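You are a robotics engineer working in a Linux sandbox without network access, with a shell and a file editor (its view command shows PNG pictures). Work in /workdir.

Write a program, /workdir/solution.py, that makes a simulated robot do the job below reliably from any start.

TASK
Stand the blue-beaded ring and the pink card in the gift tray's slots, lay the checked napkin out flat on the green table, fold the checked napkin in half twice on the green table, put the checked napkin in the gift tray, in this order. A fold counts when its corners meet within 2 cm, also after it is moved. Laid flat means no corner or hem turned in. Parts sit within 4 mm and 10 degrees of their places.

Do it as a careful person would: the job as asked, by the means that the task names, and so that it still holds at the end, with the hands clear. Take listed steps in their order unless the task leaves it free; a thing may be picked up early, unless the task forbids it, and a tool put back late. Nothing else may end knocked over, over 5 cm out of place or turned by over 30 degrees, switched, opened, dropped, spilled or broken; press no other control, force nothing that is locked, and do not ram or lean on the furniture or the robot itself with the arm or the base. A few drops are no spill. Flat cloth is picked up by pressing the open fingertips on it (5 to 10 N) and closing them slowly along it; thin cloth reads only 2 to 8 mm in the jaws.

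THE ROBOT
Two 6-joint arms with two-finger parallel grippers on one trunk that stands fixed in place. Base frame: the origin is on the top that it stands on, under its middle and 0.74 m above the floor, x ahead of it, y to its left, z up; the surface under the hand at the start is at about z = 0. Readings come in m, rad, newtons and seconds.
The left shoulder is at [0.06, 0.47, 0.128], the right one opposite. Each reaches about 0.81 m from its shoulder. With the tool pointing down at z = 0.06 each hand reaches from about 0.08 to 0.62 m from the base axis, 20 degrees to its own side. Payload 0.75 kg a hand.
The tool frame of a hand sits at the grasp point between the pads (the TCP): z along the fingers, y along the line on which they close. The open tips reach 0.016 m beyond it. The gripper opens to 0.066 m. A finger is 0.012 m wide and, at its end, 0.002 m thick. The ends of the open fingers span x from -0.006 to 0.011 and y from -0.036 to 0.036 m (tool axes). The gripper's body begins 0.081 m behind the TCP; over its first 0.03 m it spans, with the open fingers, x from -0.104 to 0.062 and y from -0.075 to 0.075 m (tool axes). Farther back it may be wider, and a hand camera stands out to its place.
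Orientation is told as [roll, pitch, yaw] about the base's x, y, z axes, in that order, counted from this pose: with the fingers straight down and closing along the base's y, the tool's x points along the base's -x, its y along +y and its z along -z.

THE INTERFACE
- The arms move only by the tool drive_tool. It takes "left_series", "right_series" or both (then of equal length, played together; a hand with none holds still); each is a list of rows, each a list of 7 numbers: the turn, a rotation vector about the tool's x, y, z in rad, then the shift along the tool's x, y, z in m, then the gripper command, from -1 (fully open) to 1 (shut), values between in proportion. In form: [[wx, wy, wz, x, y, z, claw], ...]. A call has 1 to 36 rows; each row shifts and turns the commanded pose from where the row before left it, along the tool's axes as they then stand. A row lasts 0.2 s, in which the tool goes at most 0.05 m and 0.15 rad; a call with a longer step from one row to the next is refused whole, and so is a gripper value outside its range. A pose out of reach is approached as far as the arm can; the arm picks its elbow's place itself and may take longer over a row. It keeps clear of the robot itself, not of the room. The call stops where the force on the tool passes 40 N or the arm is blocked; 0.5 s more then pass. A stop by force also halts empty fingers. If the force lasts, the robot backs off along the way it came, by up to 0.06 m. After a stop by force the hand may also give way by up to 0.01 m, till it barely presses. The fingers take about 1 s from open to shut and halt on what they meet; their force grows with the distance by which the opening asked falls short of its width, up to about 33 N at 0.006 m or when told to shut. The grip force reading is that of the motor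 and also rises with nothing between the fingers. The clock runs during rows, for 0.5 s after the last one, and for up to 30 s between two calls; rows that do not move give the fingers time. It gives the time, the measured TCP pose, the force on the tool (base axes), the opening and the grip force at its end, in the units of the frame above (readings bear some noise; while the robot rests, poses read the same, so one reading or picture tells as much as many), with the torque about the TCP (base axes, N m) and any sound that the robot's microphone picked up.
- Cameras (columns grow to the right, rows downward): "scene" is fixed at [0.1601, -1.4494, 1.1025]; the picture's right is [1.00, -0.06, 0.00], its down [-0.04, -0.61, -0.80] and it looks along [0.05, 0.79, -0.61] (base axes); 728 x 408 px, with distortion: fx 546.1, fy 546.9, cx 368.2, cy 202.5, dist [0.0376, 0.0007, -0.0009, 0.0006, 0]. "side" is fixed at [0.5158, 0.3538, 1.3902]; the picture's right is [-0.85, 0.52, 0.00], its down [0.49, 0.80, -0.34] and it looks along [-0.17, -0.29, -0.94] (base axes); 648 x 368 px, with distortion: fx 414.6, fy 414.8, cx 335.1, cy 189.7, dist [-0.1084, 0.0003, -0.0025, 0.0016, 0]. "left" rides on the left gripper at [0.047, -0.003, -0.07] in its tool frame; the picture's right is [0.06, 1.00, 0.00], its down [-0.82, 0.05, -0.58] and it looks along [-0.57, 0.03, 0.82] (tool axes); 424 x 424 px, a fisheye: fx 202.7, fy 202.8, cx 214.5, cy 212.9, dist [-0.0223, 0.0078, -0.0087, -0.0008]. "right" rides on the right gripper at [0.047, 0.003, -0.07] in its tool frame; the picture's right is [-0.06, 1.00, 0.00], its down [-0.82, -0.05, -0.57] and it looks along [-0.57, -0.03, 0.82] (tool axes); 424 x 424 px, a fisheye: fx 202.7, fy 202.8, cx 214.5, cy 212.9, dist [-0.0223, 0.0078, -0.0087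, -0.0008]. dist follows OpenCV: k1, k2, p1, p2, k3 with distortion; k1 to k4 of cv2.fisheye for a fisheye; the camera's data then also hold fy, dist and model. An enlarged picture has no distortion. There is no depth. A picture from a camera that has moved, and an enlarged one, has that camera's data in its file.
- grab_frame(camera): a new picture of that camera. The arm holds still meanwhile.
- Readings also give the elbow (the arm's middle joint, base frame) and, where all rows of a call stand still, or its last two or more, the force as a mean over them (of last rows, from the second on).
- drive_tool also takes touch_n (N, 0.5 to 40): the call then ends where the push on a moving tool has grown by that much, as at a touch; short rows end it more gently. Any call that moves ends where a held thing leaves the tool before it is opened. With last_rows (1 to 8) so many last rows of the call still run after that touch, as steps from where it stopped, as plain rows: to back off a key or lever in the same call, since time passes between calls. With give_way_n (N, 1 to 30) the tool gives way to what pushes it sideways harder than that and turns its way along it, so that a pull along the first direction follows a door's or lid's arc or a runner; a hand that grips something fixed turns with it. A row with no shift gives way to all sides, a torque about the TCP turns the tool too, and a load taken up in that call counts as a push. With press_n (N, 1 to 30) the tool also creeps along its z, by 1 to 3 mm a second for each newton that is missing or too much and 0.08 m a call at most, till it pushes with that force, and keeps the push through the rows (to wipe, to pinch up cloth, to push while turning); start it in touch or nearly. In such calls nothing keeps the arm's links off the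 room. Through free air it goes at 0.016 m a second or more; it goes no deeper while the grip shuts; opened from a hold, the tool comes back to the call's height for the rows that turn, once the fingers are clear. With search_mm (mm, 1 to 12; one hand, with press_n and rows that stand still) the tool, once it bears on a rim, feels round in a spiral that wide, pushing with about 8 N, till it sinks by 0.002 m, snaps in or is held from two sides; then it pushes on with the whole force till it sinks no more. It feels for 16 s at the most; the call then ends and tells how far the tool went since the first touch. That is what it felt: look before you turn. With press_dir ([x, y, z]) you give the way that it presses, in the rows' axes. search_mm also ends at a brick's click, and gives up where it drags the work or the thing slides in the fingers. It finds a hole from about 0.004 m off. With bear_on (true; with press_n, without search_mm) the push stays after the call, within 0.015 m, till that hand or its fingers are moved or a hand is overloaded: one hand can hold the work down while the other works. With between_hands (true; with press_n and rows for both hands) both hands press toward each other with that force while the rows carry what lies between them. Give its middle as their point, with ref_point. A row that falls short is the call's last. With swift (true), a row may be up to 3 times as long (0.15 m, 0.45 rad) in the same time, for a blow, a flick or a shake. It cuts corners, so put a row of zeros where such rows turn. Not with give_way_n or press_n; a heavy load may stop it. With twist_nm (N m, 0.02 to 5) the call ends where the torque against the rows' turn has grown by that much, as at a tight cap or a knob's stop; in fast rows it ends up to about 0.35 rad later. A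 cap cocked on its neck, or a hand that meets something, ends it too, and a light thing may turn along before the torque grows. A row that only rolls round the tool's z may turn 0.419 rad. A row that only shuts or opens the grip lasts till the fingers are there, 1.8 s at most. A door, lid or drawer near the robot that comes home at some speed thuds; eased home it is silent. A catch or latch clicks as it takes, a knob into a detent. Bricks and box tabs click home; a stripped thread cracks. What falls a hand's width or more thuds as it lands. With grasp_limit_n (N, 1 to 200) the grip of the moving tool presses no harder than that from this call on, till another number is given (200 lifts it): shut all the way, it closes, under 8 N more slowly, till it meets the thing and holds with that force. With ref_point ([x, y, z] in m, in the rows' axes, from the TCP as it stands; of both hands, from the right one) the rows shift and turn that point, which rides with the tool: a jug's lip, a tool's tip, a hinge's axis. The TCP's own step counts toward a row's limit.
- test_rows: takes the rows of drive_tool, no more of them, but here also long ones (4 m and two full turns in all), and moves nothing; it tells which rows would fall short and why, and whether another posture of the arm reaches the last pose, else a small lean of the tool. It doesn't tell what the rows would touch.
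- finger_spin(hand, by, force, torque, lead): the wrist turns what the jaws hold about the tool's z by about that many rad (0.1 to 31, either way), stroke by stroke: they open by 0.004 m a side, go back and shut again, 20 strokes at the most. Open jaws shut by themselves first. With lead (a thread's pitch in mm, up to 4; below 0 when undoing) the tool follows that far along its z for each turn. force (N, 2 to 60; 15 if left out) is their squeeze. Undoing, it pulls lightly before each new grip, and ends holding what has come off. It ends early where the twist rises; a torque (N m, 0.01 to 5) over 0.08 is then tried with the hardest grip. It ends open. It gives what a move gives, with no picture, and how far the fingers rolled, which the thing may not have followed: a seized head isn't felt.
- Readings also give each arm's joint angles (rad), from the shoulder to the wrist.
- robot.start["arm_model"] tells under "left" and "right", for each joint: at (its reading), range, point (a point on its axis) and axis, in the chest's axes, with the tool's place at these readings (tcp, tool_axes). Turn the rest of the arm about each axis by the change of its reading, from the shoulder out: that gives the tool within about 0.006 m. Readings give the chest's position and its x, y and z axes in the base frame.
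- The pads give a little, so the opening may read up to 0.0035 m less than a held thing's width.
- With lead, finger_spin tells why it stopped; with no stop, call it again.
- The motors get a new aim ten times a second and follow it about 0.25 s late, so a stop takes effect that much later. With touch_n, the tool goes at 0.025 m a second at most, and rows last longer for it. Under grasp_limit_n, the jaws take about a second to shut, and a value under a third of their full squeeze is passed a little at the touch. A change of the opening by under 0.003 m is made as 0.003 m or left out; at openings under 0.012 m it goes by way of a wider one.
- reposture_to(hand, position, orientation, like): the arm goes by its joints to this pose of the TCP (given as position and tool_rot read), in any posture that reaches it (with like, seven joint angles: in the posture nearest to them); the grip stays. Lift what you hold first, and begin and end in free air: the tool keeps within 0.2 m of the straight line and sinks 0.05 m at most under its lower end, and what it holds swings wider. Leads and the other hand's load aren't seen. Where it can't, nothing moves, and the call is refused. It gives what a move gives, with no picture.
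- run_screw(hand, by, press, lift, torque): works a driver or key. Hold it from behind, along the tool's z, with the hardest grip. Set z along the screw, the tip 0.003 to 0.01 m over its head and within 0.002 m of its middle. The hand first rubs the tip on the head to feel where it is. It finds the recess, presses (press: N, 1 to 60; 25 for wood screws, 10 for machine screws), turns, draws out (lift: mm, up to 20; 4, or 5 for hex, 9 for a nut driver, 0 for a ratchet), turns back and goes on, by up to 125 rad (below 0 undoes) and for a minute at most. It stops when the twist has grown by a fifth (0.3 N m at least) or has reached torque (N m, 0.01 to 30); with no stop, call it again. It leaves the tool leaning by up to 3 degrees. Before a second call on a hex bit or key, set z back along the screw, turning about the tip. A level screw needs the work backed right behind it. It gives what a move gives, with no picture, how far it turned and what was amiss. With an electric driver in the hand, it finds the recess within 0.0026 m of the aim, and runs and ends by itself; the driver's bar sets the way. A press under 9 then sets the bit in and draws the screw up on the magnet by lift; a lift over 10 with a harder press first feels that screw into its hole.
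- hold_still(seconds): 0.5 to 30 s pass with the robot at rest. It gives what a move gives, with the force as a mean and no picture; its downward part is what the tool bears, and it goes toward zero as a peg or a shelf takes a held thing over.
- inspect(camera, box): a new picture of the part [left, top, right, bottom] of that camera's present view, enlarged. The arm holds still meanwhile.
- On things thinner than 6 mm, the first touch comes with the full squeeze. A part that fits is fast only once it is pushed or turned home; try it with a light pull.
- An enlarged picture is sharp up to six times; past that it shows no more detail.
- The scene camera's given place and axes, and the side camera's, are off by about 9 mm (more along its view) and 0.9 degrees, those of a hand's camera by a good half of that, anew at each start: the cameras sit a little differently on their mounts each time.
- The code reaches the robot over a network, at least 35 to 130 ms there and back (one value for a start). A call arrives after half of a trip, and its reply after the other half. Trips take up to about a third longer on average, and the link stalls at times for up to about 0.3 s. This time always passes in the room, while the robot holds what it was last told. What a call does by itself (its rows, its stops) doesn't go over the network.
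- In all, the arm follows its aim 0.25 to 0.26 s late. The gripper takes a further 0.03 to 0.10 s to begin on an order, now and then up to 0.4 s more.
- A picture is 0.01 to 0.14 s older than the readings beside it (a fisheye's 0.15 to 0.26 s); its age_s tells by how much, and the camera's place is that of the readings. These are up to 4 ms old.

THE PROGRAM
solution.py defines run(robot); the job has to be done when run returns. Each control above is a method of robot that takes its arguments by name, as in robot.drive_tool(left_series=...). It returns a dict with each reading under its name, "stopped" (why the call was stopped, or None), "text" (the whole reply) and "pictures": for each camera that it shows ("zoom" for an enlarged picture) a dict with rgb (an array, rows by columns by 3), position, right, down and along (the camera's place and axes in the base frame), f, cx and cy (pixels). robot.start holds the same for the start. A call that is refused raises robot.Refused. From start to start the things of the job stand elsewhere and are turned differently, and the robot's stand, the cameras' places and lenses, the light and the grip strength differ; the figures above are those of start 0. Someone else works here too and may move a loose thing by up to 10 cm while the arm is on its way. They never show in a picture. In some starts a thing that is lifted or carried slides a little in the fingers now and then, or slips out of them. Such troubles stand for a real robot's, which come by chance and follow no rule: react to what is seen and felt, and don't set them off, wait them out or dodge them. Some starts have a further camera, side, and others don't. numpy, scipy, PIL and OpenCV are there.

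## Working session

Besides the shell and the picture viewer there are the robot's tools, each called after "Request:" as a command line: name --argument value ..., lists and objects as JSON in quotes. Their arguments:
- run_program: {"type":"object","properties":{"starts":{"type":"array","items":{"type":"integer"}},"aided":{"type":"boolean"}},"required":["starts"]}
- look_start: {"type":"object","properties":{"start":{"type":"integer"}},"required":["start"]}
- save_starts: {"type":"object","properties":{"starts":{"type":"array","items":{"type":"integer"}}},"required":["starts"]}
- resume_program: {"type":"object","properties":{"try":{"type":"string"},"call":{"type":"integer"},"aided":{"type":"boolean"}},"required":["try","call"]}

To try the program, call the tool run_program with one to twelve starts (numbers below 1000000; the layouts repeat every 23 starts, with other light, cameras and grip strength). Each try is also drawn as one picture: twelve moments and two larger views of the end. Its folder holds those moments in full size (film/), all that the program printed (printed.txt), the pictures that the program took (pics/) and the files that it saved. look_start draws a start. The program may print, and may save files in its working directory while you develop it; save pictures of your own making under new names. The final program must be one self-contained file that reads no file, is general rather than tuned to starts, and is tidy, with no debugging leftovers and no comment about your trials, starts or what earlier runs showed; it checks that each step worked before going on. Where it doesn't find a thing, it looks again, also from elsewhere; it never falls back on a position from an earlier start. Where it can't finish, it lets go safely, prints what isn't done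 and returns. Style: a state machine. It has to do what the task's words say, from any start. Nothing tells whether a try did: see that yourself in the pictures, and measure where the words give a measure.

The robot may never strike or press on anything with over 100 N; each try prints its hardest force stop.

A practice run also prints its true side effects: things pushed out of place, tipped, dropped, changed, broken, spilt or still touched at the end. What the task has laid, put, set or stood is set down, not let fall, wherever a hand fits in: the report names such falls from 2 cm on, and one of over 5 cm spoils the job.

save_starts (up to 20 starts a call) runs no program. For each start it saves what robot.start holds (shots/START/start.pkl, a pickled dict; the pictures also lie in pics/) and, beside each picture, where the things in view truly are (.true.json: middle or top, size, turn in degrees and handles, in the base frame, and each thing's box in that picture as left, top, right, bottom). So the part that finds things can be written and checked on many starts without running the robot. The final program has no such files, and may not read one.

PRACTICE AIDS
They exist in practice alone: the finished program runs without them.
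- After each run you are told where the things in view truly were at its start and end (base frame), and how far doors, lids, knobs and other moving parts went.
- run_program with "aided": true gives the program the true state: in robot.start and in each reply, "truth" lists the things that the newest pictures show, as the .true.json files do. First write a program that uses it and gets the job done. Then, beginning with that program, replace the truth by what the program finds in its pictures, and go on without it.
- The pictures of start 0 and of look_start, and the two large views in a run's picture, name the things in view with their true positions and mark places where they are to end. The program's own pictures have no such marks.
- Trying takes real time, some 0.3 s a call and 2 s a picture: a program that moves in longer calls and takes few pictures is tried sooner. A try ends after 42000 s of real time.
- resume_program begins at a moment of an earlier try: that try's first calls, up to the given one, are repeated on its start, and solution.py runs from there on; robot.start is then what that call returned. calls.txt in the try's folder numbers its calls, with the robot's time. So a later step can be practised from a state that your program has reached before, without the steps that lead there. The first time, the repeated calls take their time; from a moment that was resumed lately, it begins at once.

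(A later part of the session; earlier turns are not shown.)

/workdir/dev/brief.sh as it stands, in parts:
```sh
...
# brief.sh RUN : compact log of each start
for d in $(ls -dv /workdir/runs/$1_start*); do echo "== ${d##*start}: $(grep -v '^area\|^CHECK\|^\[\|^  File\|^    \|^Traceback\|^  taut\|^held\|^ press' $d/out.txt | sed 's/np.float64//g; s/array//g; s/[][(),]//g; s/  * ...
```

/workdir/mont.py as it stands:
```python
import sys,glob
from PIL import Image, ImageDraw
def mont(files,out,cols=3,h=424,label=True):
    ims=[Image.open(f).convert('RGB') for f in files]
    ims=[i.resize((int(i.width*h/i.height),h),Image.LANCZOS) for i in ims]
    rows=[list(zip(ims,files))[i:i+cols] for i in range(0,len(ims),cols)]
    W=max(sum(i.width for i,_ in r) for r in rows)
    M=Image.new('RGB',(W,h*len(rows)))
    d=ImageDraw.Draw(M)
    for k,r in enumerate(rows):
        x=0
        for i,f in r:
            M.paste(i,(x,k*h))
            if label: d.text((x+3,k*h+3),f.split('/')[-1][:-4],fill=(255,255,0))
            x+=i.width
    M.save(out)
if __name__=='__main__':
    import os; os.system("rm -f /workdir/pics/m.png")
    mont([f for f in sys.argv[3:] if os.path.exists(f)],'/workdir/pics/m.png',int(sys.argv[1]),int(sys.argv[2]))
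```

```bash
cd /workdir; cat src/f_map.py; cat dev/exp.py; cat dev/job.py
```

```text
from f_things import *

# ---------------------------------------------------------------------------- the napkin, seen from above

SIDE, LAYER = 0.34, 0.002   # of the napkin
CHECKS = 0.024              # from one of its blue stripes to the next
BITE = 0.046                # the jaws' opening for a pinch

Corner = namedtuple("Corner", "index p outward angle true")
# Where to pinch, the bearing along which the jaws close, and the way that the hand is to move as they open.
Grip = namedtuple("Grip", "p across outward", defaults=[np.zeros(3)])
# Corners, lengths of the sides, how far the outline strays from the sides, and how far it stays from each corner.
Quad = namedtuple("Quad", "corners sides strays cuts")
Hem = namedtuple("Hem", "merit grips inward length kind")


def blur(values, width, order=0):
    return ndimage.gaussian_filter(values * 1.0, width, order)


def detail(image, mask):
    """An image less its local mean, within a mask."""
    return (image - blur(image * mask, 5) / np.maximum(blur(mask, 5), 1e-3)) * mask


def checks(pattern):
    """For each cell a number whose angle is four times that of the checks, and whose size is up to one."""
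    saddle = blur(pattern, 2, (0, 2)) - blur(pattern, 2, (2, 0)) + 2j * blur(pattern, 2, (1, 1))
    return (pattern != 0) * saddle ** 2 / np.maximum(blur(np.abs(saddle) ** 2, 4), 1e-4)


def fit_line(points):
    """A point on the line through these points, and its direction from the first toward the last."""
    direction = np.linalg.svd(points - points.mean(0), full_matrices=False)[2][0]
    return points.mean(0), direction * np.sign(direction @ (points[-1] - points[0]))


def crossing(first, second):
    (a, u), (b, v) = first, second
    return a + u * np.cross(b - a, v)[2] / np.cross(u, v)[2]


class TopView:
    """The napkin as several pictures show it, laid onto a grid at the height of a level."""

    CELL = 0.002

    def __init__(self, pictures, room, level=LAYER, centre=(0.33, 0.02), size=(0.88, 1.25)):
        self.origin = at_height(np.asarray(centre[:2]) - np.asarray(size) / 2, level)
        points = self.points(np.moveaxis(np.indices((np.array(size) / self.CELL).astype(int))[::-1], 0, -1))
        total, cloth, self.pattern, weave = (np.zeros(points.shape[:2], kind) for kind in (float, float, float, complex))
        bed = box_distance(room.boxes["bed"], points) < 0.005
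        self.rgb = np.zeros(points.shape)  # dev
        for picture in pictures:
            view = picture.view()
            pixels = view.project(points)
            blue, red = sample(picture.blue, pixels), sample(picture.red, pixels)
            free = in_sight(picture, points) & (sample(picture.light, pixels) > 0.25)
            weight = np.minimum(ndimage.distance_transform_edt(free) / 10, 1) ** 2
            for z in (0.015, 0.03):
                weight[free] *= room.distance(points[free] + (view.p - points[free]) * z / view.p[2], ["bed"]) > 0.004
            weight *= (view.p[2] / norm(points - view.p)) ** 4 / norm(points - view.p) ** 2
            share = np.clip((red + 0.5 * blue) / 0.195, 0, 1) * (blue > red)
            share[bed] = ndimage.binary_closing(blue - red > 0.25, np.ones((9, 9)))[bed]
            total += weight
            cloth += weight * share
            pattern = detail(blue - red, ndimage.binary_erosion(free & (share > 0.5)))
            self.pattern += weight ** 2 * pattern
            weave += weight * checks(pattern)
            self.rgb += weight[..., None] * np.stack([sample(picture.rgb[..., k], pixels) for k in range(3)], -1)  # dev
        seen = total > 0.02
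        total = np.maximum(total, 1e-9)
        self.rgb /= total[..., None]  # dev
        self.share, self.weave, self.pattern = cloth / total, weave / total, self.pattern / total ** 2
        self.bare = ndimage.binary_dilation(seen & (self.share < 0.5), iterations=3) * 1.0
        free = (room.distance(points, ["bed"]) > 0.005 * ~bed) & (room.on_table(points) > 0)
        cloth = ndimage.binary_opening(seen & free & (self.share >= 0.5))
        found = blobs(ndimage.binary_fill_holes(cloth), 500)
        if not found:
            raise Unseen("the napkin is not in view")
        self.mask = max(found, key=lambda blob: np.abs(self.weave[blob]).sum())
        self.depth = (ndimage.distance_transform_edt(self.mask) - 0.5) * self.CELL
        self.cloth = self.points(pixels_of(self.mask))
        self.area, self.middle = len(self.cloth) * self.CELL ** 2, self.cloth.mean(0)
        self.outline = self.trace()
        self.hidden = np.mean(sample(self.bare, self.cells(self.outline)) < 0.5)      # of the outline

    def points(self, cells):
        return self.origin + self.CELL * np.concatenate([cells[..., ::-1], 0 * cells[..., :1]], -1)

    def cells(self, points):
        return (np.asarray(points) - self.origin)[..., 1::-1] / self.CELL

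    def trace(self):
        """Points round the napkin, a cell apart and counter-clockwise."""
        fine = cv2.resize(ndimage.gaussian_filter(self.mask.astype(np.float32), 0.7), None, fx=3, fy=3) > 0.5
        contour = max(cv2.findContours(fine.astype(np.uint8), cv2.RETR_EXTERNAL, cv2.CHAIN_APPROX_NONE)[0], key=len)
        points = ndimage.gaussian_filter1d(self.points((contour[:, 0] - 1) / 3), 2, axis=0, mode="wrap")
        along = np.r_[0, np.cumsum(norm(np.diff(points, axis=0)))]
        return np.array([np.interp(np.arange(0, along[-1], self.CELL), along, c) for c in points.T]).T

    def at(self, index):
        return self.outline[np.asarray(index) % len(self.outline)]

    def grain(self, point, radius=0.018):
        """Bearing of the checks round a point, up to quarter turns, and how plain it is."""
        weave = self.weave[self.mask][norm(self.cloth - point) < radius]
        return -np.angle(weave.sum()) / 4, abs(weave.sum()) / max(np.abs(weave).sum(), 1e-9)

    def stripes(self, axis):
        """For each cell a number whose angle, when it is averaged with its neighbours, tells where the stripes cross an axis."""
        waves = np.zeros(self.mask.shape, complex)
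        waves[self.mask] = self.pattern[self.mask] * np.exp(-2j * np.pi * (self.cloth - self.middle) @ axis / CHECKS)
        return waves

    def axes(self):
        angle = self.grain(self.middle, 0.12)[0]
        return np.array([heading(angle), heading(angle + np.pi / 2)])

    def chart(self):
        """Where each point of the outline is on the cloth, from its middle, to judge by the stripes on the way there."""
        axes, rays = self.axes(), self.cells(np.linspace(self.middle, self.outline, 120, axis=1))
        ahead = [np.unwrap(np.angle(sample(blur(self.stripes(axis), 3.5), rays)))[:, -1] for axis in axes]
        chart = (self.outline - self.middle) @ axes.T + np.transpose(ahead) / (2 * np.pi) * CHECKS
        chart, middles = ndimage.median_filter(chart, (7, 1), mode="wrap"), CHECKS * np.arange(-2.5, 3)
        short = SIDE / 2 - np.abs(chart[..., None] - middles)
        return chart - middles[((np.abs(short) < 0.003).sum(0) - (short < -0.006).sum(0)).argmax(1)]

    def flaw(self):
        """The most cloth that is turned in at a corner or along a hem of the open napkin, or half of what is slack across it."""
        chart, flaws = self.chart(), []
        for mark in itertools.product((-1, -0.7, 0, 0.7, 1), repeat=2):
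            way, mark = np.trunc(mark), SIDE / 2 * np.array(mark)
            if way.any():
                i, j = (norm(chart - end).argmin() for end in (mark, mark - SIDE * way))
                slack = norm(chart[i] - chart[j]) - norm(self.outline[i] - self.outline[j])
                missing = norm(mark - chart[i]) - 0.004 * way.all()
                flaws.append(missing if missing > 0.003 else 0.5 * slack)
        self.marks = flaws  # dev
        return max(flaws)

    def evenness(self):
        """For each point of the cloth, how well its checks carry on those around: about 0.7 where one layer lies smooth."""
        fits = []
        for axis in self.axes():
            near, around = (blur(self.stripes(axis), width)[self.mask] for width in (4, 16))
            fits.append((near * np.exp(-1j * np.angle(around))).real)
        return np.minimum(*fits) / blur(self.mask, 4)[self.mask] / np.abs(self.pattern[self.mask]).mean()

    def tip(self, near, ways):
        """The top layer's corner near a point, to judge by the stripes inside it; the ways lead out over its two hems."""
        inside = (near - self.cloth) @ ways.T
        inside = np.abs(inside - 0.07).max(1) < 0.05
        places, pattern = self.cloth[inside] - near, self.pattern[self.mask][inside]
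        axes = np.array([ways @ rot(turn * Z).T for turn in np.arange(-0.2, 0.2, 0.004)])
        stripes = np.exp(-2j * np.pi * axes @ places.T / CHECKS) @ pattern
        best = np.abs(stripes).sum(1).argmax()
        beyond = wrap((SIDE + CHECKS) / 2 - np.angle(stripes[best]) / (2 * np.pi) * CHECKS, CHECKS)
        return near + beyond @ axes[best]

    def corners(self, span=13):
        """The outline's convex corners; true ones are square, with both sides along the checks."""
        index = np.arange(len(self.outline))
        back, on = (unit(self.at(index + k * span) - self.at(index + k * 2)) for k in (-1, 1))
        turn = np.arctan2(np.cross(-back, on)[:, 2], (-back * on).sum(1))
        corners = []
        for i in np.flatnonzero((turn > 0.5) & (turn == ndimage.maximum_filter1d(turn, span, mode="wrap"))):
            sides = [fit_line(self.at(i + k * np.arange(3, span + 1))) for k in (-1, 1)]
            p, inward = crossing(*sides), unit(sides[0][1] + sides[1][1])
            p = p if norm(p - self.at(i)) < 0.008 else self.at(i)
            angle = np.arccos(np.clip(sides[0][1] @ sides[1][1], -1, 1))
            grain, plain = self.grain(p + 0.025 * inward)
            askew = abs(wrap(bearing(inward) + np.pi / 4 - grain, np.pi / 2))
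            square = np.exp(-((angle - 1.52) / 0.35) ** 2 - (askew / 0.3) ** 2) * min(1, 0.4 + plain)
            pointed = 0.6 * np.clip((1.3 - angle) / 0.3, 0, 1)
            if sample(self.bare, self.cells(self.at(i + np.arange(-span, span + 1)))).min() > 0.5:
                corners.append(Corner(i, p, -inward, angle, max(square, pointed)))
        return corners

    def has_room(self, grip):
        """Whether both open fingertips would stand on the cloth."""
        tips = [grip.p + a * (BITE / 2 + 0.003) * heading(grip.across) + b * 0.006 * heading(grip.across + np.pi / 2)
                for a in (1, -1) for b in (1, -1)]
        return sample(self.depth, self.cells(tips)).min() > 0.003

    def grip_at(self, run, kind):
        """The first grip of a kind that has room, from the start of a run of the outline on."""
        sense = np.sign(run[-1] - run[0])
        for i in run[{"across": 10, "hem": 4}[kind]:len(run) // 2]:
            along = fit_line(self.at(i + sense * np.arange(-8, 13)))[1]
            inward = sense * np.cross(Z, along)
            grip = {"across": Grip(self.at(i) + (BITE / 2 + 0.009) * inward, bearing(inward)),
                    "hem": Grip(self.at(i) + 0.013 * inward, bearing(along), -along)}[kind]
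            if self.has_room(grip):
                return grip
        return None

    def straight_run(self, corner, sense, corners):
        """The places of the outline from a corner on, for as long as it runs about straight."""
        run = corner.index + sense * np.arange(int(1.06 * SIDE / self.CELL))
        for end in range(20, len(run)):
            points = self.at(run[:end]) - corner.p
            if np.abs(np.cross(unit(points[-1]), points)[:, 2]).max() > 0.008 + 0.04 * norm(points[-1]):
                break
        last = [(k, other) for other in corners for k in range(max(20, end - 20), min(end + 5, len(run)))
                if (run[k] - other.index) % len(self.outline) == 0]
        return (run[:last[0][0] + 1], last[0][1].true) if last else (run[:end - 8], 0.0)

    def hems(self):
        """Straight stretches of the outline to spread the napkin by, the likeliest whole hems first."""
        corners, hems = self.corners(), []
        for corner, sense in itertools.product(corners, (1, -1)):
            run, true = self.straight_run(corner, sense, corners)
            a, b = self.at(run[[0, -1]])
            length = norm(b - a)
            if length < 0.12:
                continue
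            inward = sense * np.cross(Z, unit(b - a))
            grains = [self.grain(p + 0.014 * inward, 0.015)[0] for p in self.at(run[6:-6:8])]
            along = np.mean(np.abs(wrap(np.array(grains) - bearing(b - a), np.pi / 2)) < 0.3)
            merit = length / SIDE * (0.4 + along) + 0.5 * (corner.true + true) - 0.1 * inward[0]
            for kind, least, reach in (("across", 0.1, 0.024), ("hem", 0.16, 0.034)):
                grips = [self.grip_at(ends, kind) for ends in (run, run[::-1])]
                if None not in grips and norm(grips[0].p - grips[1].p) > least:
                    short = sum(max(abs((grip.p - end) @ unit(b - a)) - reach, 0) for grip, end in zip(grips, (a, b)))
                    neat = (kind == "hem") * (3 * (length - 0.24) + 0.4 * (length > 0.3))
                    hems.append(Hem(merit - 6 * short + neat, grips, inward, length, kind))
        return sorted(hems, key=lambda hem: -hem.merit)

    def quad(self):
        """Straight sides fitted to the outline."""
        corners = np.c_[cv2.boxPoints(cv2.minAreaRect(self.outline[:, :2].astype(np.float32))), [self.origin[2]] * 4]
        for _ in range(3):
            along = unit(np.roll(corners, -1, 0) - corners)
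            off = np.abs(np.cross(along, self.outline[:, None] - corners)[..., 2])
            apart = norm(self.outline[:, None] - corners)
            inner = apart.min(1) > 0.012 + 1.4 * apart.min(0).clip(0, 0.03)[apart.argmin(1)]
            points = [self.outline[inner & (off.argmin(1) == k)] for k in range(4)]
            if min(map(len, points)) < 10:
                return Quad(corners, np.zeros(4), 1.0, np.ones(4))
            sides = [fit_line(side) for side in points]
            corners = np.array([crossing(sides[k - 1], sides[k]) for k in range(4)])
        return Quad(corners, norm(np.roll(corners, -1, 0) - corners), off.min(1)[inner].max(),
                    norm(self.outline[:, None] - corners).min(0))

    def side(self, a, b):
        """The line that the outline follows near a stretch from a to b; None unless it is straight there."""
        along = (self.outline - a) @ unit(b - a)
        near = (np.abs(np.cross(unit(b - a), self.outline - a)[:, 2]) < 0.025) & (along > 0) & (along < norm(b - a))
        points = self.outline[near][np.argsort(along[near])]
        if len(points) < 0.8 * norm(b - a) / self.CELL:
            return None
        middle, direction = fit_line(points)
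        return (middle, direction) if np.abs(np.cross(direction, points - middle)[:, 2]).max() < 0.007 else None

    def across(self, facing):
        """The middles of the side that about faces a way, and of the side opposite."""
        corners = self.quad().corners
        middles = (corners + np.roll(corners, -1, 0)) / 2
        k = np.argmax(unit(middles - corners.mean(0)) @ facing)
        return middles[k], middles[k - 2]
"""dev: capped runs with the truth deciding what is flat or folded"""
from job import *
import g_cloth, f_map
TCAP=[760]
def true_folds(d):
    t=d.truth['checked napkin']; C=np.array(t['own_corners']); D=np.sort(norm(C[:,None]-C),1)
    if D.max()<0.0205: return 2
    if D[:,1].max()<0.02 and D[:,2].min()>0.3: return 1
    if D[:,1].min()>0.329 and t['lies_open']>=0.96: return 0
    return None
def sides(d):
    t=d.truth['checked napkin']; C=np.array(t['own_corners']); c=C.mean(0); o=np.argsort(np.arctan2(*(C-c)[:,1::-1].T))
    return ' '.join('%d:%s'%(i,(C[i]*1e3).round().astype(int)) for i in o)
def gated(d,job,cap,gate=True,films=True):
    own=g_cloth.folds_of; log0=HOOK[0]
    def log(tag,*a):
        if tag=='napkin':
            log0(tag,a[0],(own(a[0].quad()),true_folds(d)))
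            return
        if tag=='state' and d.t>TCAP[0]: i_job.STATES.update({k:State(0,None) for k in('flatten','ring','card')})
        if tag=='slid' or tag=='cloth' and a[0] in('opened','nipped','pinched','alone'): return
        if tag=='state': print(f'[real {time.time()-d.t0:.0f}]',end=' ')
        if tag=='centre': print(f' {d.n} centre',*[np.round(x,4) if not isinstance(x,Arm) else '' for x in a]); return
        if tag=='taut':
            log0(tag,*a)
            if films: film(d,'taut',('scene',),[0.42,0,0.2],0.27); print('     hang',sides(d))
            return
        if tag=='laid':
            if films: film(d,'laid',('scene',),[0.38,0,0.03],0.24); print(f' {d.n} laid',ntr(d)[1],sides(d))
            return
        log0(tag,*a)
    HOOK[0]=log
    if gate: i_job.folds_of=lambda quad: true_folds(d)
    i_job.STATES['inspect_napkin']=State(job.visits['inspect_napkin']+cap,'inspect_napkin')
    i_job.STATES['flatten']=State(job.visits['flatten']+cap-1,'inspect_napkin')
def batch(variants,cap):
    def go(robot):
        v=variants[startno()]; V.update(v); d=begin(robot); print('variant',v)
        job=Job(d); d.body=job.body; hook(d,job); gated(d,job,cap,gate=False,films=False)
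        finish=job.finish; job.finish=lambda:None; job.__dict__.pop('finish'); Job.finish,fin=(lambda s:None),Job.finish
        job.run()
        if job.visits['inspect_napkin']==0:
            print('RIGID FAILED',job.done); job.recover(Trouble('x'),False); job.room.boxes.pop('napkin',None); job.run('inspect_napkin')
        fin(job); report(d)
    return guarded(go)
def cloth_batch(variants,gate=True,films=False):
    def go(robot):
        v=variants.get(startno(),{}); V.update(v); V['quick']=1; d=begin(robot); print('variant',v)
        job=Job(d); d.body=job.body; hook(d,job); gated(d,job,40,gate=gate,films=films); log1=HOOK[0]
        def log(tag,*a):
            if tag=='state' and a[0]=='to_edge': i_job.STATES['flatten']=State(0,None)
            if tag=='state': print(f'[real {time.time()-d.t0:.0f}]',end=' ')
            if tag=='cloth' and a[0] in('opened','nipped','pinched','alone','drawn') or tag=='slid': return
            log1(tag,*a)
        HOOK[0]=log; Job.finish=lambda s:None
        job.survey(); del job.room.boxes['napkin']; job.run('inspect_napkin'); report(d)
    return guarded(go)
"""dev wrapper: the job with logging against the truth"""
from aided import *
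import i_job
from i_job import *
NAMES={'cornered ring':'blue-beaded ring','ring':'blue-beaded ring','fallen ring':'blue-beaded ring','card':'pink card','stand':'card stand','block':'ring block','full stand':'card stand'}
def tr(d,n):
    t=d.truth.get(NAMES[n]); return '%s %s y%.0f t%.0f'%(n,(np.array(t['centre'])*1e3).round().astype(int),t['yaw'],t['tilt']) if t else ''
def ntr(d):
    t=d.truth.get('checked napkin')
    if not t or 'own_corners' not in t: return None,''
    C=np.array(t['own_corners']); D=norm(C[:,None]-C)*1e3
    s='open %.2f top %.0f'%(t['lies_open'],t['top_z']*1e3)
    if D.max()<60: s+=' worst %.0f '%D.max()+' '.join(str((c*1e3).round().astype(int)) for c in C[np.argsort(-C[:,2])])
    elif np.sort(D,1)[:,1].max()<50: s+=' pairs %.0f %.0f '%(np.sort(D,1)[:,1].min(),np.sort(D,1)[:,1].max())+' '.join(str((c*1e3).round().astype(int)) for c in C[np.lexsort((-C[:,2],C[:,1]>C[:,1].mean()))])
    return C,s
def hook(d,job,verbose=1):
    b=job.body; cur=['ring']; store=[]; os.makedirs('v',exist_ok=True); last={}
    def dump(name,obj):
        b.robot=None; pickle.dump(obj,open(name,'wb')); b.robot=d
    def peek():
        if d.truth: d.inspect(camera='right',box=[150,150,270,270])
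    import g_cloth
    if not hasattr(g_cloth,'ov0'): g_cloth.ov0=g_cloth.overview
    def ov(body,c):
        last['pics']=g_cloth.ov0(body,c); return last['pics']
    g_cloth.overview=i_job.overview=ov
    def log(tag,*a):
        if tag=='state':
            print(f'{d.n} t{d.t:.0f} == {a[0]}')
            if a[0]!='inspect_napkin': dump(f'c{d.n:03d}.pkl',(d.n,d.start,d.truth,job,a[0]))
        elif tag=='trouble':
            import traceback; print('   at','<'.join(f'{f.name}:{f.lineno}' for f in traceback.extract_tb(a[0].__traceback__)[:0:-1]))
        elif tag=='fit':
            p,name,f,q,f0=a; cv2.imwrite(f'v/{d.n:03d}_{name.replace(" ","")}_{p.arm.name}.png',fitpic(p)[...,::-1])
            if name in NAMES: cur[0]=name
            dump(f'v/{d.n:03d}_fit.pkl',(b,name,p.arm.name,p.data,p.q,p.width,f0,f,dict(d.truth)))
            print(f' {d.n} fit {p.arm.name[0]} {name} {told(f,f0)} q{q:.2f}', '|',tr(d,cur[0]))
        elif tag=='gripped': print(f' {d.n} gripped {a[0].gap} lean {np.degrees(np.arccos(min(1,-a[0].pose.R[2,2]))):.0f}')
        elif tag in('at','down'): print(f' {d.n} {tag}',told(a[1]))
        elif tag=='slot': peek(); print(f' {d.n} {a[1]}',told(a[2]),a[0].force.round(),'|',tr(d,cur[0]))
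        elif tag=='any ring': print(f' {d.n} any ring',told(a[0]),round(a[1],2),'|',tr(d,'ring'))
        elif tag=='napkin':
            tv=a[0]; C,s=ntr(d); q,_,dev,cuts=tv.quad(); last['tv']=tv; last['C']=C; last['f']=f'v/{d.n:03d}_top.png'
            print(f' {d.n} NAP area {tv.area:.4f} dev {dev*1e3:.0f} sides',(norm(np.roll(q,-1,0)-q)*1e3).round().astype(int),'folds',a[1],'|',s,'cuts',(cuts*1e3).round().astype(int))
            if tv.area>0.1: print('     flaw %.1f'%(tv.flaw()*1e3),'corners',np.round(np.array(tv.marks)[[0,4,11,15]]*1e3),'z',None if C is None else (C[:,2]*1e3).round())
            cv2.imwrite(last['f'],draw(tv,C)); dump(f'v/{d.n:03d}_top.pkl',(b,[(p.arm.name,p.data,p.q,p.width) for p in last['pics']],C))
        elif tag in('hem','trail'):
            pts=[g.p for g in a[0].grips] if tag=='hem' else [p.p for p in a[0].values()]
            print(f' {d.n} {tag}','%.2f%s'%(a[0].merit,a[0].kind[0].upper()) if tag=='hem' else [x.name for x in a[0]],*[(p[:2]*1e3).round().astype(int) for p in pts])
            cv2.imwrite(last['f'],draw(last['tv'],last['C'],pts)); last['C'] is None or print('     held',*[norm((last['C']-p)[:,:2]).argmin() for p in pts])
        elif tag=='press': last['press']=[((x.pose.p-P.p)*1e3).round(1).tolist() for x,P in a[0].items()]
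        elif tag=='shut': last['shut']=[x.gap for x in a[0]]
        elif tag=='lifted': print(f' {d.n} pinch',last['press'],last.get('shut'),[x.gap for x in a[0]])
        elif tag in('cloth','slid'):
            if d.truth:
                if tag=='cloth' and a[0] in('before','under','in') and not V.get('quick'): keep(d,a[0],b.zoom(b.right,b.right.pose.p,0.075))
                if tag=='cloth' and a[0] in('before','under','in') and V.get('quick'): pass
                else: film(d,a[0] if a else tag,('scene',),at_height(np.mean([x.pose.p for x in b.arms if x.pose.p[2]<0.15],0),0.02),0.16)
                C=ntr(d)[0]; print(f' {d.n}',tag,*a,*['%s %.4f'%((x.pose.p*1e3).round().astype(int),x.gap) for x in b.arms if x.pose.p[2]<0.15],'|',*[(c*1e3).round().astype(int) for c in C])
        elif tag=='flap': print('     flap tip',(a[0]*1e3).round(),'bad %.3f at %.2f'%a[1:])
        elif tag=='taut': print(f' {d.n} span {a[0]:.3f} -> {a[1]:.3f}',[x.gap for x in b.arms])
        elif tag=='laid':
            if job.folds>0: peek(); print(f' {d.n} laid',ntr(d)[1])
        elif tag in('calibrated','tray','page'): print(' ',tag,*a)
    HOOK[0]=log
def report(d): print('END',int(d.t),'calls',d.n,*[tr(d,n) for n in('ring','card','stand','block')],ntr(d)[1])
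def whole(robot):
    d=begin(robot); job=Job(d); d.body=job.body; hook(d,job); job.run(); report(d)
def go_on(robot,path,state=None):
    d=begin(robot); d.n,d.start,T,job,st=pickle.load(open(path,'rb')); d.truth={**T,**d.truth}; d.body=job.body; job.body.robot=d
    job.room.boxes.pop("mast's foot",None); job.__dict__.setdefault('mended',[]); hook(d,job); return d,job,state or st
```

```bash
cd /workdir; ls -d runs/108*; for d in runs/108_start*; do echo $d; ls $d/v | tr '\n' ' ' | cut -c1-900; echo; done; cat dev/aided.py | head -150
```

```text
runs/108_start85
runs/108_start86
runs/108_start87
runs/108_start88
runs/108_start89
runs/108_start90
runs/108_start85
028_fit.pkl 028_ring_left.png 030_fit.pkl 030_ring_left.png 033_fit.pkl 033_ring_left.png 035_fit.pkl 035_ring_left.png 040_fit.pkl 040_ring_left.png 043_fit.pkl 043_ring_right.png 045_fit.pkl 045_ring_right.png 048_fit.pkl 048_ring_right.png 050_fit.pkl 050_ring_right.png 051_fit.pkl 051_slot_right.png 063_fit.pkl 063_ring_right.png 065_fit.pkl 065_ring_right.png 068_fit.pkl 068_fullstand_left.png 070_fit.pkl 070_fullstand_left.png 079_card_left.png 079_fit.pkl 082_fit.pkl 082_fullstand_left.png 084_fit.pkl 084_fullstand_left.png 093_card_left.png 093_fit.pkl 096_fit.pkl 096_fullstand_left.png 098_fit.pkl 098_fullstand_left.png 107_card_left.png 107_fit.pkl 110_fit.pkl 110_fullstand_left.png 112_fit.pkl 112_fullstand_left.png 121_card_left.png 121_fit.pkl 124_fit.pkl 124_fullstand_left.png 126_fit.pkl 126_fullstand_left.png 135_card_left.png 135_fit.pkl 138_fit.pkl 138_fullstand_left.pn

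runs/108_start86
028_fit.pkl 028_ring_left.png 030_fit.pkl 030_ring_left.png 033_fit.pkl 033_ring_left.png 035_fit.pkl 035_ring_left.png 041_fit.pkl 041_ring_left.png 044_fit.pkl 044_ring_right.png 046_fit.pkl 046_ring_right.png 049_fit.pkl 049_ring_right.png 051_fit.pkl 051_ring_right.png 052_fit.pkl 052_slot_right.png 064_fit.pkl 064_ring_right.png 068_fit.pkl 068_ring_right.png 070_fit.pkl 070_fullstand_left.png 072_fit.pkl 072_fullstand_left.png 075_fit.pkl 075_fullstand_left.png 077_fit.pkl 077_fullstand_left.png 085_card_right.png 085_fit.pkl 087_card_right.png 087_fit.pkl 090_card_right.png 090_fit.pkl 092_fit.pkl 092_slot_right.png 113_card_right.png 113_fit.pkl 115_fit.pkl 115_stand_left.png 117_fit.pkl 117_stand_left.png 120_fit.pkl 120_stand_left.png 122_fit.pkl 122_stand_left.png 128_fit.pkl 128_stand_left.png 135_block_left.png 135_fit.pkl 137_block_left.png 137_fit.pkl 139_block_left.png 13

runs/108_start87
028_fit.pkl 028_ring_left.png 030_fit.pkl 030_ring_left.png 039_fit.pkl 039_ring_left.png 041_fit.pkl 041_ring_left.png 043_fit.pkl 043_ring_left.png 046_fit.pkl 046_ring_left.png 048_fit.pkl 048_ring_left.png 053_fit.pkl 053_ring_left.png 058_fit.pkl 058_ring_right.png 060_fit.pkl 060_ring_right.png 063_fit.pkl 063_ring_right.png 065_fit.pkl 065_ring_right.png 066_fit.pkl 066_slot_right.png 078_fit.pkl 078_ring_right.png 080_fit.pkl 080_ring_right.png 087_card_left.png 087_fit.pkl 089_fit.pkl 089_fullstand_left.png 091_fit.pkl 091_fullstand_left.png 094_fit.pkl 094_fullstand_left.png 096_fit.pkl 096_fullstand_left.png 103_card_right.png 103_fit.pkl 105_card_right.png 105_fit.pkl 108_card_right.png 108_fit.pkl 110_fit.pkl 110_slot_right.png 130_card_right.png 130_fit.pkl 132_fit.pkl 132_stand_left.png 134_fit.pkl 134_stand_left.png 137_fit.pkl 137_stand_left.png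 139_fit.pkl 139_stand_lef

runs/108_start88
028_fit.pkl 028_ring_right.png 030_fit.pkl 030_ring_right.png 033_fit.pkl 033_ring_right.png 035_fit.pkl 035_ring_right.png 036_fit.pkl 036_slot_right.png 048_fit.pkl 048_ring_right.png 050_fit.pkl 050_ring_right.png 052_fit.pkl 052_fullstand_left.png 054_fit.pkl 054_fullstand_left.png 057_fit.pkl 057_fullstand_left.png 059_fit.pkl 059_fullstand_left.png 067_card_right.png 067_fit.pkl 069_card_right.png 069_fit.pkl 072_card_right.png 072_fit.pkl 074_fit.pkl 074_slot_right.png 095_card_right.png 095_fit.pkl 097_fit.pkl 097_stand_left.png 099_fit.pkl 099_stand_left.png 102_fit.pkl 102_stand_left.png 104_fit.pkl 104_stand_left.png 114_fit.pkl 114_stand_left.png 121_block_left.png 121_fit.pkl 123_block_left.png 123_fit.pkl 125_block_left.png 125_fit.pkl 128_block_left.png 128_fit.pkl 130_block_left.png 130_fit.pkl 141_block_left.png 141_fit.pkl 143_top.pkl 143_top.png 155_top.pkl 155_top.png

runs/108_start89
028_fit.pkl 028_ring_left.png 030_fit.pkl 030_ring_left.png 033_fit.pkl 033_ring_left.png 035_fit.pkl 035_ring_left.png 040_fit.pkl 040_ring_left.png 044_fit.pkl 044_ring_right.png 046_fit.pkl 046_ring_right.png 049_fit.pkl 049_ring_right.png 051_fit.pkl 051_ring_right.png 052_fit.pkl 052_slot_right.png 064_fit.pkl 064_ring_right.png 066_fit.pkl 066_ring_right.png 069_fit.pkl 069_fullstand_left.png 071_fit.pkl 071_fullstand_left.png 079_fit.pkl 079_fullstand_left.png 082_fit.pkl 082_fullstand_left.png 084_fit.pkl 084_fullstand_left.png 092_fit.pkl 092_fullstand_left.png 094_fit.pkl 094_fullstand_left.png 096_fit.pkl 096_fullstand_left.png 099_fit.pkl 099_fullstand_left.png 101_fit.pkl 101_fullstand_left.png 107_card_right.png 107_fit.pkl 109_card_right.png 109_fit.pkl 112_card_right.png 112_fit.pkl 114_fit.pkl 114_slot_right.png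 134_card_right.png 134_fit.pkl 136_fit.pkl 136_stand_left.p

runs/108_start90
028_fit.pkl 028_ring_left.png 030_fit.pkl 030_ring_left.png 033_fit.pkl 033_ring_left.png 035_fit.pkl 035_ring_left.png 041_fit.pkl 041_ring_left.png 046_fit.pkl 046_ring_right.png 053_fallenring_right.png 053_fit.pkl 055_fallenring_right.png 055_fit.pkl 057_fallenring_right.png 057_fit.pkl 060_fallenring_right.png 060_fit.pkl 062_fallenring_right.png 062_fit.pkl 069_fit.pkl 069_ring_right.png 071_fit.pkl 071_ring_right.png 074_fit.pkl 074_ring_right.png 076_fit.pkl 076_ring_right.png 077_fit.pkl 077_slot_right.png 089_fit.pkl 089_ring_right.png 091_fit.pkl 091_ring_right.png 098_card_left.png 098_fit.pkl 101_fit.pkl 101_fullstand_left.png 103_fit.pkl 103_fullstand_left.png 111_fit.pkl 111_fullstand_left.png 113_fit.pkl 113_fullstand_left.png 115_fit.pkl 115_fullstand_left.png 124_card_left.png 124_fit.pkl 126_fit.pkl 126_fullstand_left.png 128_fit.pkl 128_fullstand_left.png 137_card_lef

from harness import *
from e_body import *
def room_from_truth(b,d):
    for k in ('blue-beaded ring','pink card','ring block','card stand','gift tray'):
        t=d.truth.get(k)
        if t: b.room.boxes[k]=Box(np.array(t['centre']),np.radians(t['yaw']),t['size'][:2],t['foot_top_z'][1])
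def boot(robot):
    d=begin(robot); b=d.body=Body(d)
    fake=type(robot).__name__=='Fake'
    if fake: robot.body=b; sys.stdout=sys.__stdout__
    for a in b.arms: b.synchronise(a)
    pics=survey(b)
    if fake:
        t=d.truth['green table_top']['top']; table=np.array([0,0.745,t[1]+0.62,0.08,0.62-t[1]]); tray=np.r_[d.truth['gift tray']['centre'][:2],0]; m=0
    else:
        tray=guess_tray(pics); table,tray,m=calibrate(b.arms,pics,tray)
    for a in b.arms: b.greens[a]=np.median([p.green for p in pics if p.arm is a],0)
    b.room.table=table; room_from_truth(b,d)
    print(table,tray,m)
    return d,b,pics,tray
def nap(d,tag=''):
    t=d.truth['checked napkin']; print(tag,'t',d.t,'call',d.n,'real',round(time.time()-d.t0),t.get('own_corners'),t.get('lies_open'),t.get('top_z'))
    return np.array(t['own_corners']),np.array(t['centre'])
from g_cloth import *
def draw(tv,truth=None,marks=(),crop=0.27):
    im=np.clip(tv.rgb*[140,160,125],0,255).astype(np.uint8)[...,::-1]; im=cv2.resize(im,None,fx=2,fy=2)
    u=lambda p: tuple(int(round(v)) for v in tv.cells(p)*2+0.5)
    if tv.area:
        o=tv.outline
        for p in o[::2]: cv2.circle(im,u(p),0,(0,255,255),-1)
        for c in tv.corners():
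            col=(0,0,255) if c.true>0.45 else (0,0,0); cv2.line(im,u(c.p),u(c.p+0.02*c.outward),col,2)
            cv2.putText(im,str(int(np.degrees(c.angle))),u(c.p+0.025*c.outward),0,0.4,col,1)
        for k,h in enumerate(tv.hems()[:3]):
            col=[(0,128,255),(0,200,0),(200,200,0)][k]
            for g in h.grips: cv2.line(im,u(g.p-BITE/2*heading(g.across)),u(g.p+BITE/2*heading(g.across)),col,2 if k==0 else 1)
            cv2.putText(im,'%.2f'%h.merit,u((h.grips[0].p+h.grips[1].p)/2),0,0.55,(0,0,0),2); cv2.line(im,u(h.grips[0].p),u(h.grips[1].p),col,1)
        mid=u((o.min(0)+o.max(0))/2)
    else: mid=(im.shape[1]//2,im.shape[0]//2)
    for i,p in enumerate([] if truth is None else truth): cv2.circle(im,u(p),5,(255,0,255),1); cv2.putText(im,str(i),u(p),0,0.45,(255,0,255),1)
    for p in marks: cv2.drawMarker(im,u(p),(0,140,255),0,12,2)
    h=int(crop*1000); return cv2.getRectSubPix(im,(2*h,2*h),mid)[::-1,::-1].copy() if 0 else cv2.getRectSubPix(im,(2*h,2*h),mid)

def logged(d,b,tag,pics,marks=(),**k):
    tv=TopView(pics,b.room,**k); C,c=nap(d,tag) if 'own_corners' in d.truth['checked napkin'] else (None,None)
    os.makedirs('v',exist_ok=True); cv2.imwrite(f'v/{d.n:03d}_{tag}_top.png',draw(tv,C,marks))
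    b.robot=None; pickle.dump((b,[(p.arm.name,p.data,p.q,p.width) for p in pics],C),open(f'v/{d.n:03d}_{tag}.pkl','wb')); b.robot=d
    return tv
def load_view(f):
    b,P,C=pickle.load(open(f,'rb')); pics=[]
    for name,data,q,w in P:
        a=getattr(b,name); a.q=q; a.gap=w; pics.append(Picture(a,data,b.greens[a]))
    return b,pics,C
def guarded(go):
    def run(robot):
        try: go(robot)
        except Exception:
            import traceback; e=sys.exc_info(); print('FAIL',repr(e[1])[:200],'<'.join(f'{f.name}:{f.lineno}' for f in traceback.extract_tb(e[2])[:0:-1]))
    return run
def startno():
    import re; m=re.search(r'start(\d+)',os.getcwd()); return int(m.group(1)) if m else 0

def shots(d,b,tray):
    """close pictures of ring, card and slots"""
    L,R=b.arms; out=[]
    ring,card=(d.truth[k] for k in('blue-beaded ring','pink card'))
    navy=at_height(tray,0.035)+0.1225*heading(tray[2])+0.0575*heading(tray[2]+np.pi/2); pink=navy-0.115*heading(tray[2]+np.pi/2)
    for t,turn,slot,ryaw in((ring,0,navy,0),(ring,np.pi/2,navy,1.5),(card,np.pi/2,pink,0),(card,0,pink,1.5)):
        p=at_height(t['centre'],0.125); yaw=np.radians(t['yaw'])+turn
        cl=b.ranked(L,[L.upright(p,yaw+h) for h in(0,np.pi)]); cr=b.ranked(R,[R.upright(slot+0.06*Z,ryaw)])
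        if not cl: continue
        b.travel({L:cl[0].q,R:cr[0].q})
        for a,q,r in((L,np.array(t['centre']),0.07),(R,slot,0.065)):
            z=b.zoom(a,q,r); out.append((a.name,t['name'],z.data,z.q,z.width)); keep(d,'shot',z)
    b.robot=None; pickle.dump((b,out,d.truth,tray),open('shots.pkl','wb')); b.robot=d

def fitpic(p,frame=None,size=300):
    im=p.data['rgb'].copy(); e,m=refine.last
    for u,k in zip(e.pixels,m): cv2.circle(im,tuple(np.round(u).astype(int).tolist()),2,(0,255,0) if abs(k)<0.0007 else (255,0,0),-1)
    return im
def told(f,g=None):
    if g is not None: f=compose(inverse(g),f)
    return '%s %s'%((f.p*1e3).round(1),np.degrees(rotvec(f.R)).round(1))
```

```bash
cd /workdir; for s in 86 88; do echo "=== $s"; grep -E "NAP|flaw|flap|== |hem |trail|^[a-z_]+:|END" runs/108_start$s/out.txt | sed 's/\[real [0-9]*\] //g' | awk '/inspect_napkin/{f=1} f' | grep -v "== inspect" | cut -c1-190; done
```

```text
=== 86
 159 NAP area 0.0278 dev 35 sides [ 93 163 228 240] folds (None, None) | open 0.24 top 65 cuts [12 12 22 49]
159 t250 == flatten
 159 trail ['left'] [540 335]
 176 NAP area 0.0448 dev 1000 sides [194 152 256 408] folds (None, None) | open 0.39 top 41 cuts [1000 1000 1000 1000]
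176 t290 == flatten
 176 hem 1.06A [329 159] [451 184]
 193 NAP area 0.0309 dev 19 sides [137 275 204 149] folds (None, None) | open 0.27 top 42 cuts [ 2  5 32 43]
193 t336 == flatten
 193 trail ['left'] [364  45]
 210 NAP area 0.0420 dev 31 sides [183 395 194 257] folds (None, None) | open 0.36 top 37 cuts [45 14 44  5]
210 t375 == flatten
 210 hem 1.16A [385  58] [534 220]
 227 NAP area 0.0485 dev 22 sides [165 209 372 245] folds (None, None) | open 0.41 top 48 cuts [17 20 18 41]
227 t418 == flatten
 227 hem 1.82H [520 -76] [508 186]
 246 NAP area 0.0639 dev 7 sides [327 181 329 210] folds (None, None) | open 0.53 top 29 cuts [ 3  2  5 23]
246 t468 == flatten
 246 hem 2.85H [ 367 -128] [328 140]
 266 NAP area 0.1173 dev 3 sides [345 334 343 347] folds (0, 0) | open 0.99 top 9 cuts [4 3 5 3]
     flaw 3.0 corners [-2.  1.  1. -2.] z [5. 1. 2. 1.]
266 t506 == first_fold
 282 NAP area 0.0584 dev 4 sides [341 172 344 167] folds (1, 1) | open 0.50 top 18 pairs 5 8 [ 386 -167    6] [ 380 -170    1] [382 170   1] [381 175   1] cuts [2 1 6 6]
282 t537 == place_napkin
 292 NAP area 0.0569 dev 4 sides [171 335 161 348] folds (1, 1) | open 0.50 top 18 pairs 4 6 [ 234 -162    5] [ 229 -161    1] [510  17   1] [514  19   1] cuts [3 2 5 1]
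292 t556 == to_edge
299 t575 == second_fold
 302 NAP area 0.0540 dev 10 sides [187 332 158 295] folds (None, 1) | open 0.49 top 17 pairs 4 7 [ -88 -251    6] [ -90 -248    0] [ 237 -177    1] [ 241 -176    1] cuts [1 2 5 1]
 316 NAP area 0.0300 dev 2 sides [175 170 175 172] folds (2, 2) | open 0.26 top 33 worst 18 [ 234 -173   12] [ 238 -161    2] [ 239 -179    1] [ 241 -176    1] cuts [4 5 4 4]
     flap tip [-4. -4.] bad 0.101 at 0.39
316 t608 == place_napkin
 328 NAP area 0.0300 dev 2 sides [174 171 172 175] folds (2, 2) | open 0.27 top 33 worst 8 [384 106   6] [382 111   2] [389 109   1] [387 112   1] cuts [5 5 4 5]
     flap tip [-3. -0.] bad 0.102 at 0.56
328 t630 == stow_napkin
 354 NAP area 0.0273 dev 3 sides [175 158 161 171] folds (2, 2) | open 0.26 top 27 worst 18 [ 374 -254   12] [ 371 -244    9] [ 380 -239    6] [ 379 -238    6] cuts [14  4  3  2]
     flap tip [4. 4.] bad 0.043 at 0.31
354 t682 == block_back
END 712 calls 371 ring [ 452 -270   56] y-90 t10 card [ 452 -389   43] y-90 t0 stand [264 423  13] y-82 t0 block [315 166  15] y-102 t0 open 0.26 top 27 worst 18 [ 374 -254   12] [ 371 -244 
=== 88
 143 NAP area 0.0373 dev 37 sides [203 132 263 220] folds (None, None) | open 0.22 top 68 cuts [30 15 15 39]
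143 t222 == flatten
 143 trail ['left'] [516 487]
flatten: a pinch came up empty
 155 NAP area 0.0264 dev 20 sides [105 205 145 225] folds (None, None) | open 0.23 top 68 cuts [ 3 18 27  9]
155 t245 == flatten
 155 trail ['left'] [351 355]
flatten: a pinch came up empty
 166 NAP area 0.0394 dev 43 sides [216 174 246 178] folds (None, None) | open 0.25 top 60 cuts [24 36  3 22]
166 t270 == flatten
 166 trail ['left'] [349 501]
flatten: a pinch came up empty
 177 NAP area 0.0399 dev 42 sides [220 176 247 178] folds (None, None) | open 0.25 top 60 cuts [25 39  5 22]
177 t292 == flatten
 177 trail ['left'] [317 427]
 194 NAP area 0.0284 dev 21 sides [136 359 205 210] folds (None, None) | open 0.25 top 55 cuts [24  3 88  9]
194 t333 == flatten
 194 hem 0.87A [351 140] [487 233]
 215 NAP area 0.0464 dev 1000 sides [476 281  47 264] folds (None, None) | open 0.39 top 43 cuts [1000 1000 1000 1000]
215 t382 == flatten
 215 hem 1.23A [358  70] [248 -11]
flatten: stopped in row 5 (left hand): the held thing left the tool; the commanded pose is now the measured one
 228 NAP area 0.0468 dev 27 sides [463 150 172 332] folds (None, None) | open 0.40 top 43 cuts [37 55 11 19]
228 t408 == flatten
 228 hem 1.18H [190 231] [192 -61]
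 246 NAP area 0.0544 dev 29 sides [454 260 140 219] folds (None, None) | open 0.45 top 34 cuts [41 38 21  3]
246 t448 == flatten
 246 trail ['left'] [356 -33]
 263 NAP area 0.0618 dev 16 sides [259 337 131 404] folds (None, None) | open 0.51 top 37 cuts [43 16 29  7]
263 t484 == flatten
 263 hem 1.27A [294  28] [449  20]
flatten: stopped in row 5 (left hand): the held thing left the tool; the commanded pose is now the measured one
 278 NAP area 0.0601 dev 14 sides [253 326 136 397] folds (None, None) | open 0.51 top 36 cuts [37 28 23 12]
278 t515 == flatten
 278 hem 0.80A [555 255] [485  70]
 297 NAP area 0.0868 dev 11 sides [336 228 334 311] folds (None, None) | open 0.71 top 35 cuts [ 2  8 15 38]
297 t559 == flatten
 297 hem 2.15A [ 317 -165] [258 120]
 314 NAP area 0.1038 dev 14 sides [302 331 307 348] folds (None, None) | open 0.86 top 29 cuts [17  1  8  2]
     flaw 29.4 corners [20. 18. -0.  5.] z [1. 1. 1. 3.]
314 t602 == flatten
 314 hem 3.04H [ 464 -129] [478 141]
 332 NAP area 0.1166 dev 6 sides [339 344 342 340] folds (0, 0) | open 0.97 top 9 cuts [5 4 2 8]
     flaw 3.2 corners [ 3. -1. -1.  3.] z [1. 1. 1. 5.]
332 t640 == first_fold
 348 NAP area 0.0592 dev 4 sides [168 347 176 340] folds (1, 1) | open 0.50 top 17 pairs 11 18 [ 349 -186    1] [ 360 -189    1] [390 152  10] [372 155   7] cuts [1 4 8 4]
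348 t671 == place_napkin
 358 NAP area 0.0578 dev 4 sides [167 340 171 342] folds (1, 1) | open 0.49 top 20 pairs 10 18 [ 216 -149    1] [ 219 -159    1] [513   8  10] [505  24   7] cuts [9 3 5 1]
358 t691 == to_edge
365 t710 == second_fold
 368 NAP area 0.0546 dev 14 sides [184 334 163 293] folds (None, 1) | open 0.50 top 17 pairs 11 17 [ -99 -238   -4] [ -99 -249   -4] [ 237 -189   10] [ 235 -172    7] cuts [2 5 5 0]
 382 NAP area 0.0304 dev 4 sides [176 174 174 173] folds (2, None) | open 0.26 top 24 worst 24 [ 231 -187    3] [ 236 -173    1] [ 241 -196    1] [ 239 -189    1] cuts [5 6 4 2]
     flap tip [-11.  -7.] bad 0.136 at 0.56
382 t745 == flatten
 382 trail ['left'] [ 75 -72]
 399 NAP area 0.0222 dev 8 sides [186 176 116 190] folds (None, None) | open 0.19 top 48 pairs 26 43 [478 102   2] [457  74   1] [439 153  15] [458 114  13] cuts [22 24  3 34]
399 t784 == flatten
 399 hem 0.94A [463 110] [557 171]
flatten: stopped in row 4 (left hand): the held thing left the tool; the commanded pose is now the measured one
 413 NAP area 0.0221 dev 1000 sides [183 220 102 139] folds (None, None) | open 0.19 top 47 pairs 25 38 [489 105   2] [474  70   1] [452 143  17] [468 117   8] cuts [1000 1000 1000 1000]
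413 t812 == flatten
 413 hem 0.56A [477 115] [564 194]
 441 NAP area 0.0300 dev 19 sides [107 315 138 203] folds (None, None) | open 0.25 top 29 cuts [10  5  9  4]
441 t863 == flatten
 441 hem 0.50H [ 508 -106] [513 124]
 464 NAP area 0.0682 dev 21 sides [295 269 172 349] folds (None, None) | open 0.57 top 45 cuts [33 11 14 27]
464 t904 == flatten
 464 trail ['left'] [285 -26]
 478 NAP area 0.0466 dev 26 sides [192 406 118 414] folds (None, None) | open 0.40 top 34 cuts [61 11  3 22]
478 t938 == flatten
 478 hem 1.17H [388 -21] [552 225]
 496 NAP area 0.0722 dev 24 sides [204 483 346 188] folds (None, None) | open 0.60 top 31 cuts [ 8 52 28 15]
496 t977 == flatten
 496 hem 1.95H [498 220] [294  68]
 514 NAP area 0.1029 dev 15 sides [335 358 330 275] folds (None, None) | open 0.86 top 25 cuts [14 17 22  7]
     flaw 53.3 corners [53. 44. -2.  9.] z [16. 18.  5.  1.]
514 t1018 == flatten
 514 hem 2.63H [ 474 -138] [482 129]
 532 NAP area 0.1116 dev 11 sides [347 356 335 309] folds (None, None) | open 0.93 top 22 cuts [11 18  8  3]
     flaw 29.3 corners [26. -4. -4. 12.] z [12. 13.  1.  1.]
532 t1056 == flatten
 532 hem 2.49H [484 176] [220 189]
 550 NAP area 0.1148 dev 4 sides [336 340 348 337] folds (None, None) | open 0.97 top 27 cuts [31  9  5  1]
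     flaw 37.1 corners [37.  3.  3. -2.] z [ 1. 10.  1.  1.]
550 t1097 == flatten
 550 hem 3.05H [ 498 -121] [516 159]
 567 NAP area 0.1176 dev 4 sides [344 349 339 339] folds (0, 0) | open 0.99 top 10 cuts [ 3 13  6  3]
     flaw 2.5 corners [ 2. -1. -1.  2.] z [ 1. 10.  1.  1.]
567 t1134 == first_fold
 583 NAP area 0.0603 dev 2 sides [349 173 344 174] folds (1, 1) | open 0.50 top 17 pairs 6 11 [ 378 -167    6] [ 389 -169    6] [387 172   3] [382 174   1] cuts [3 4 5 4]
583 t1164 == place_napkin
 593 NAP area 0.0589 dev 4 sides [173 337 172 344] folds (1, 1) | open 0.51 top 16 pairs 6 12 [ 224 -155    9] [ 220 -144    8] [516  11   4] [515  16   1] cuts [4 5 5 1]
593 t1182 == to_edge
600 t1201 == second_fold
 603 NAP area 0.0559 dev 15 sides [188 335 170 290] folds (None, 1) | open 0.50 top 12 pairs 6 11 [ -96 -241   -3] [ -95 -252   -4] [ 239 -185    4] [ 240 -180    1] cuts [3 8 4 1]
 617 NAP area 0.0309 dev 4 sides [175 174 181 172] folds (2, 2) | open 0.26 top 15 worst 16 [ 240 -179    8] [ 230 -172    6] [ 240 -180    1] [ 238 -185    1] cuts [4 4 8 4]
     flap tip [ -2. -12.] bad 0.011 at 0.43
END 1270 calls 641 ring [ 454 -268   51] y-90 t0 card [ 454 -389   43] y-90 t0 stand [216 324  13] y-57 t0 block [322 155  15] y-90 t0 open 0.26 top 15 worst 16 [ 240 -179    8] [ 230 -172  
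```

```bash
cd /workdir; python mont.py 5 330 $(ls runs/108_start86/v/*_top.png | head -20) && echo ok; ls runs/108_start86/v/*_top.png | wc -l
```

```text
ok
13
```

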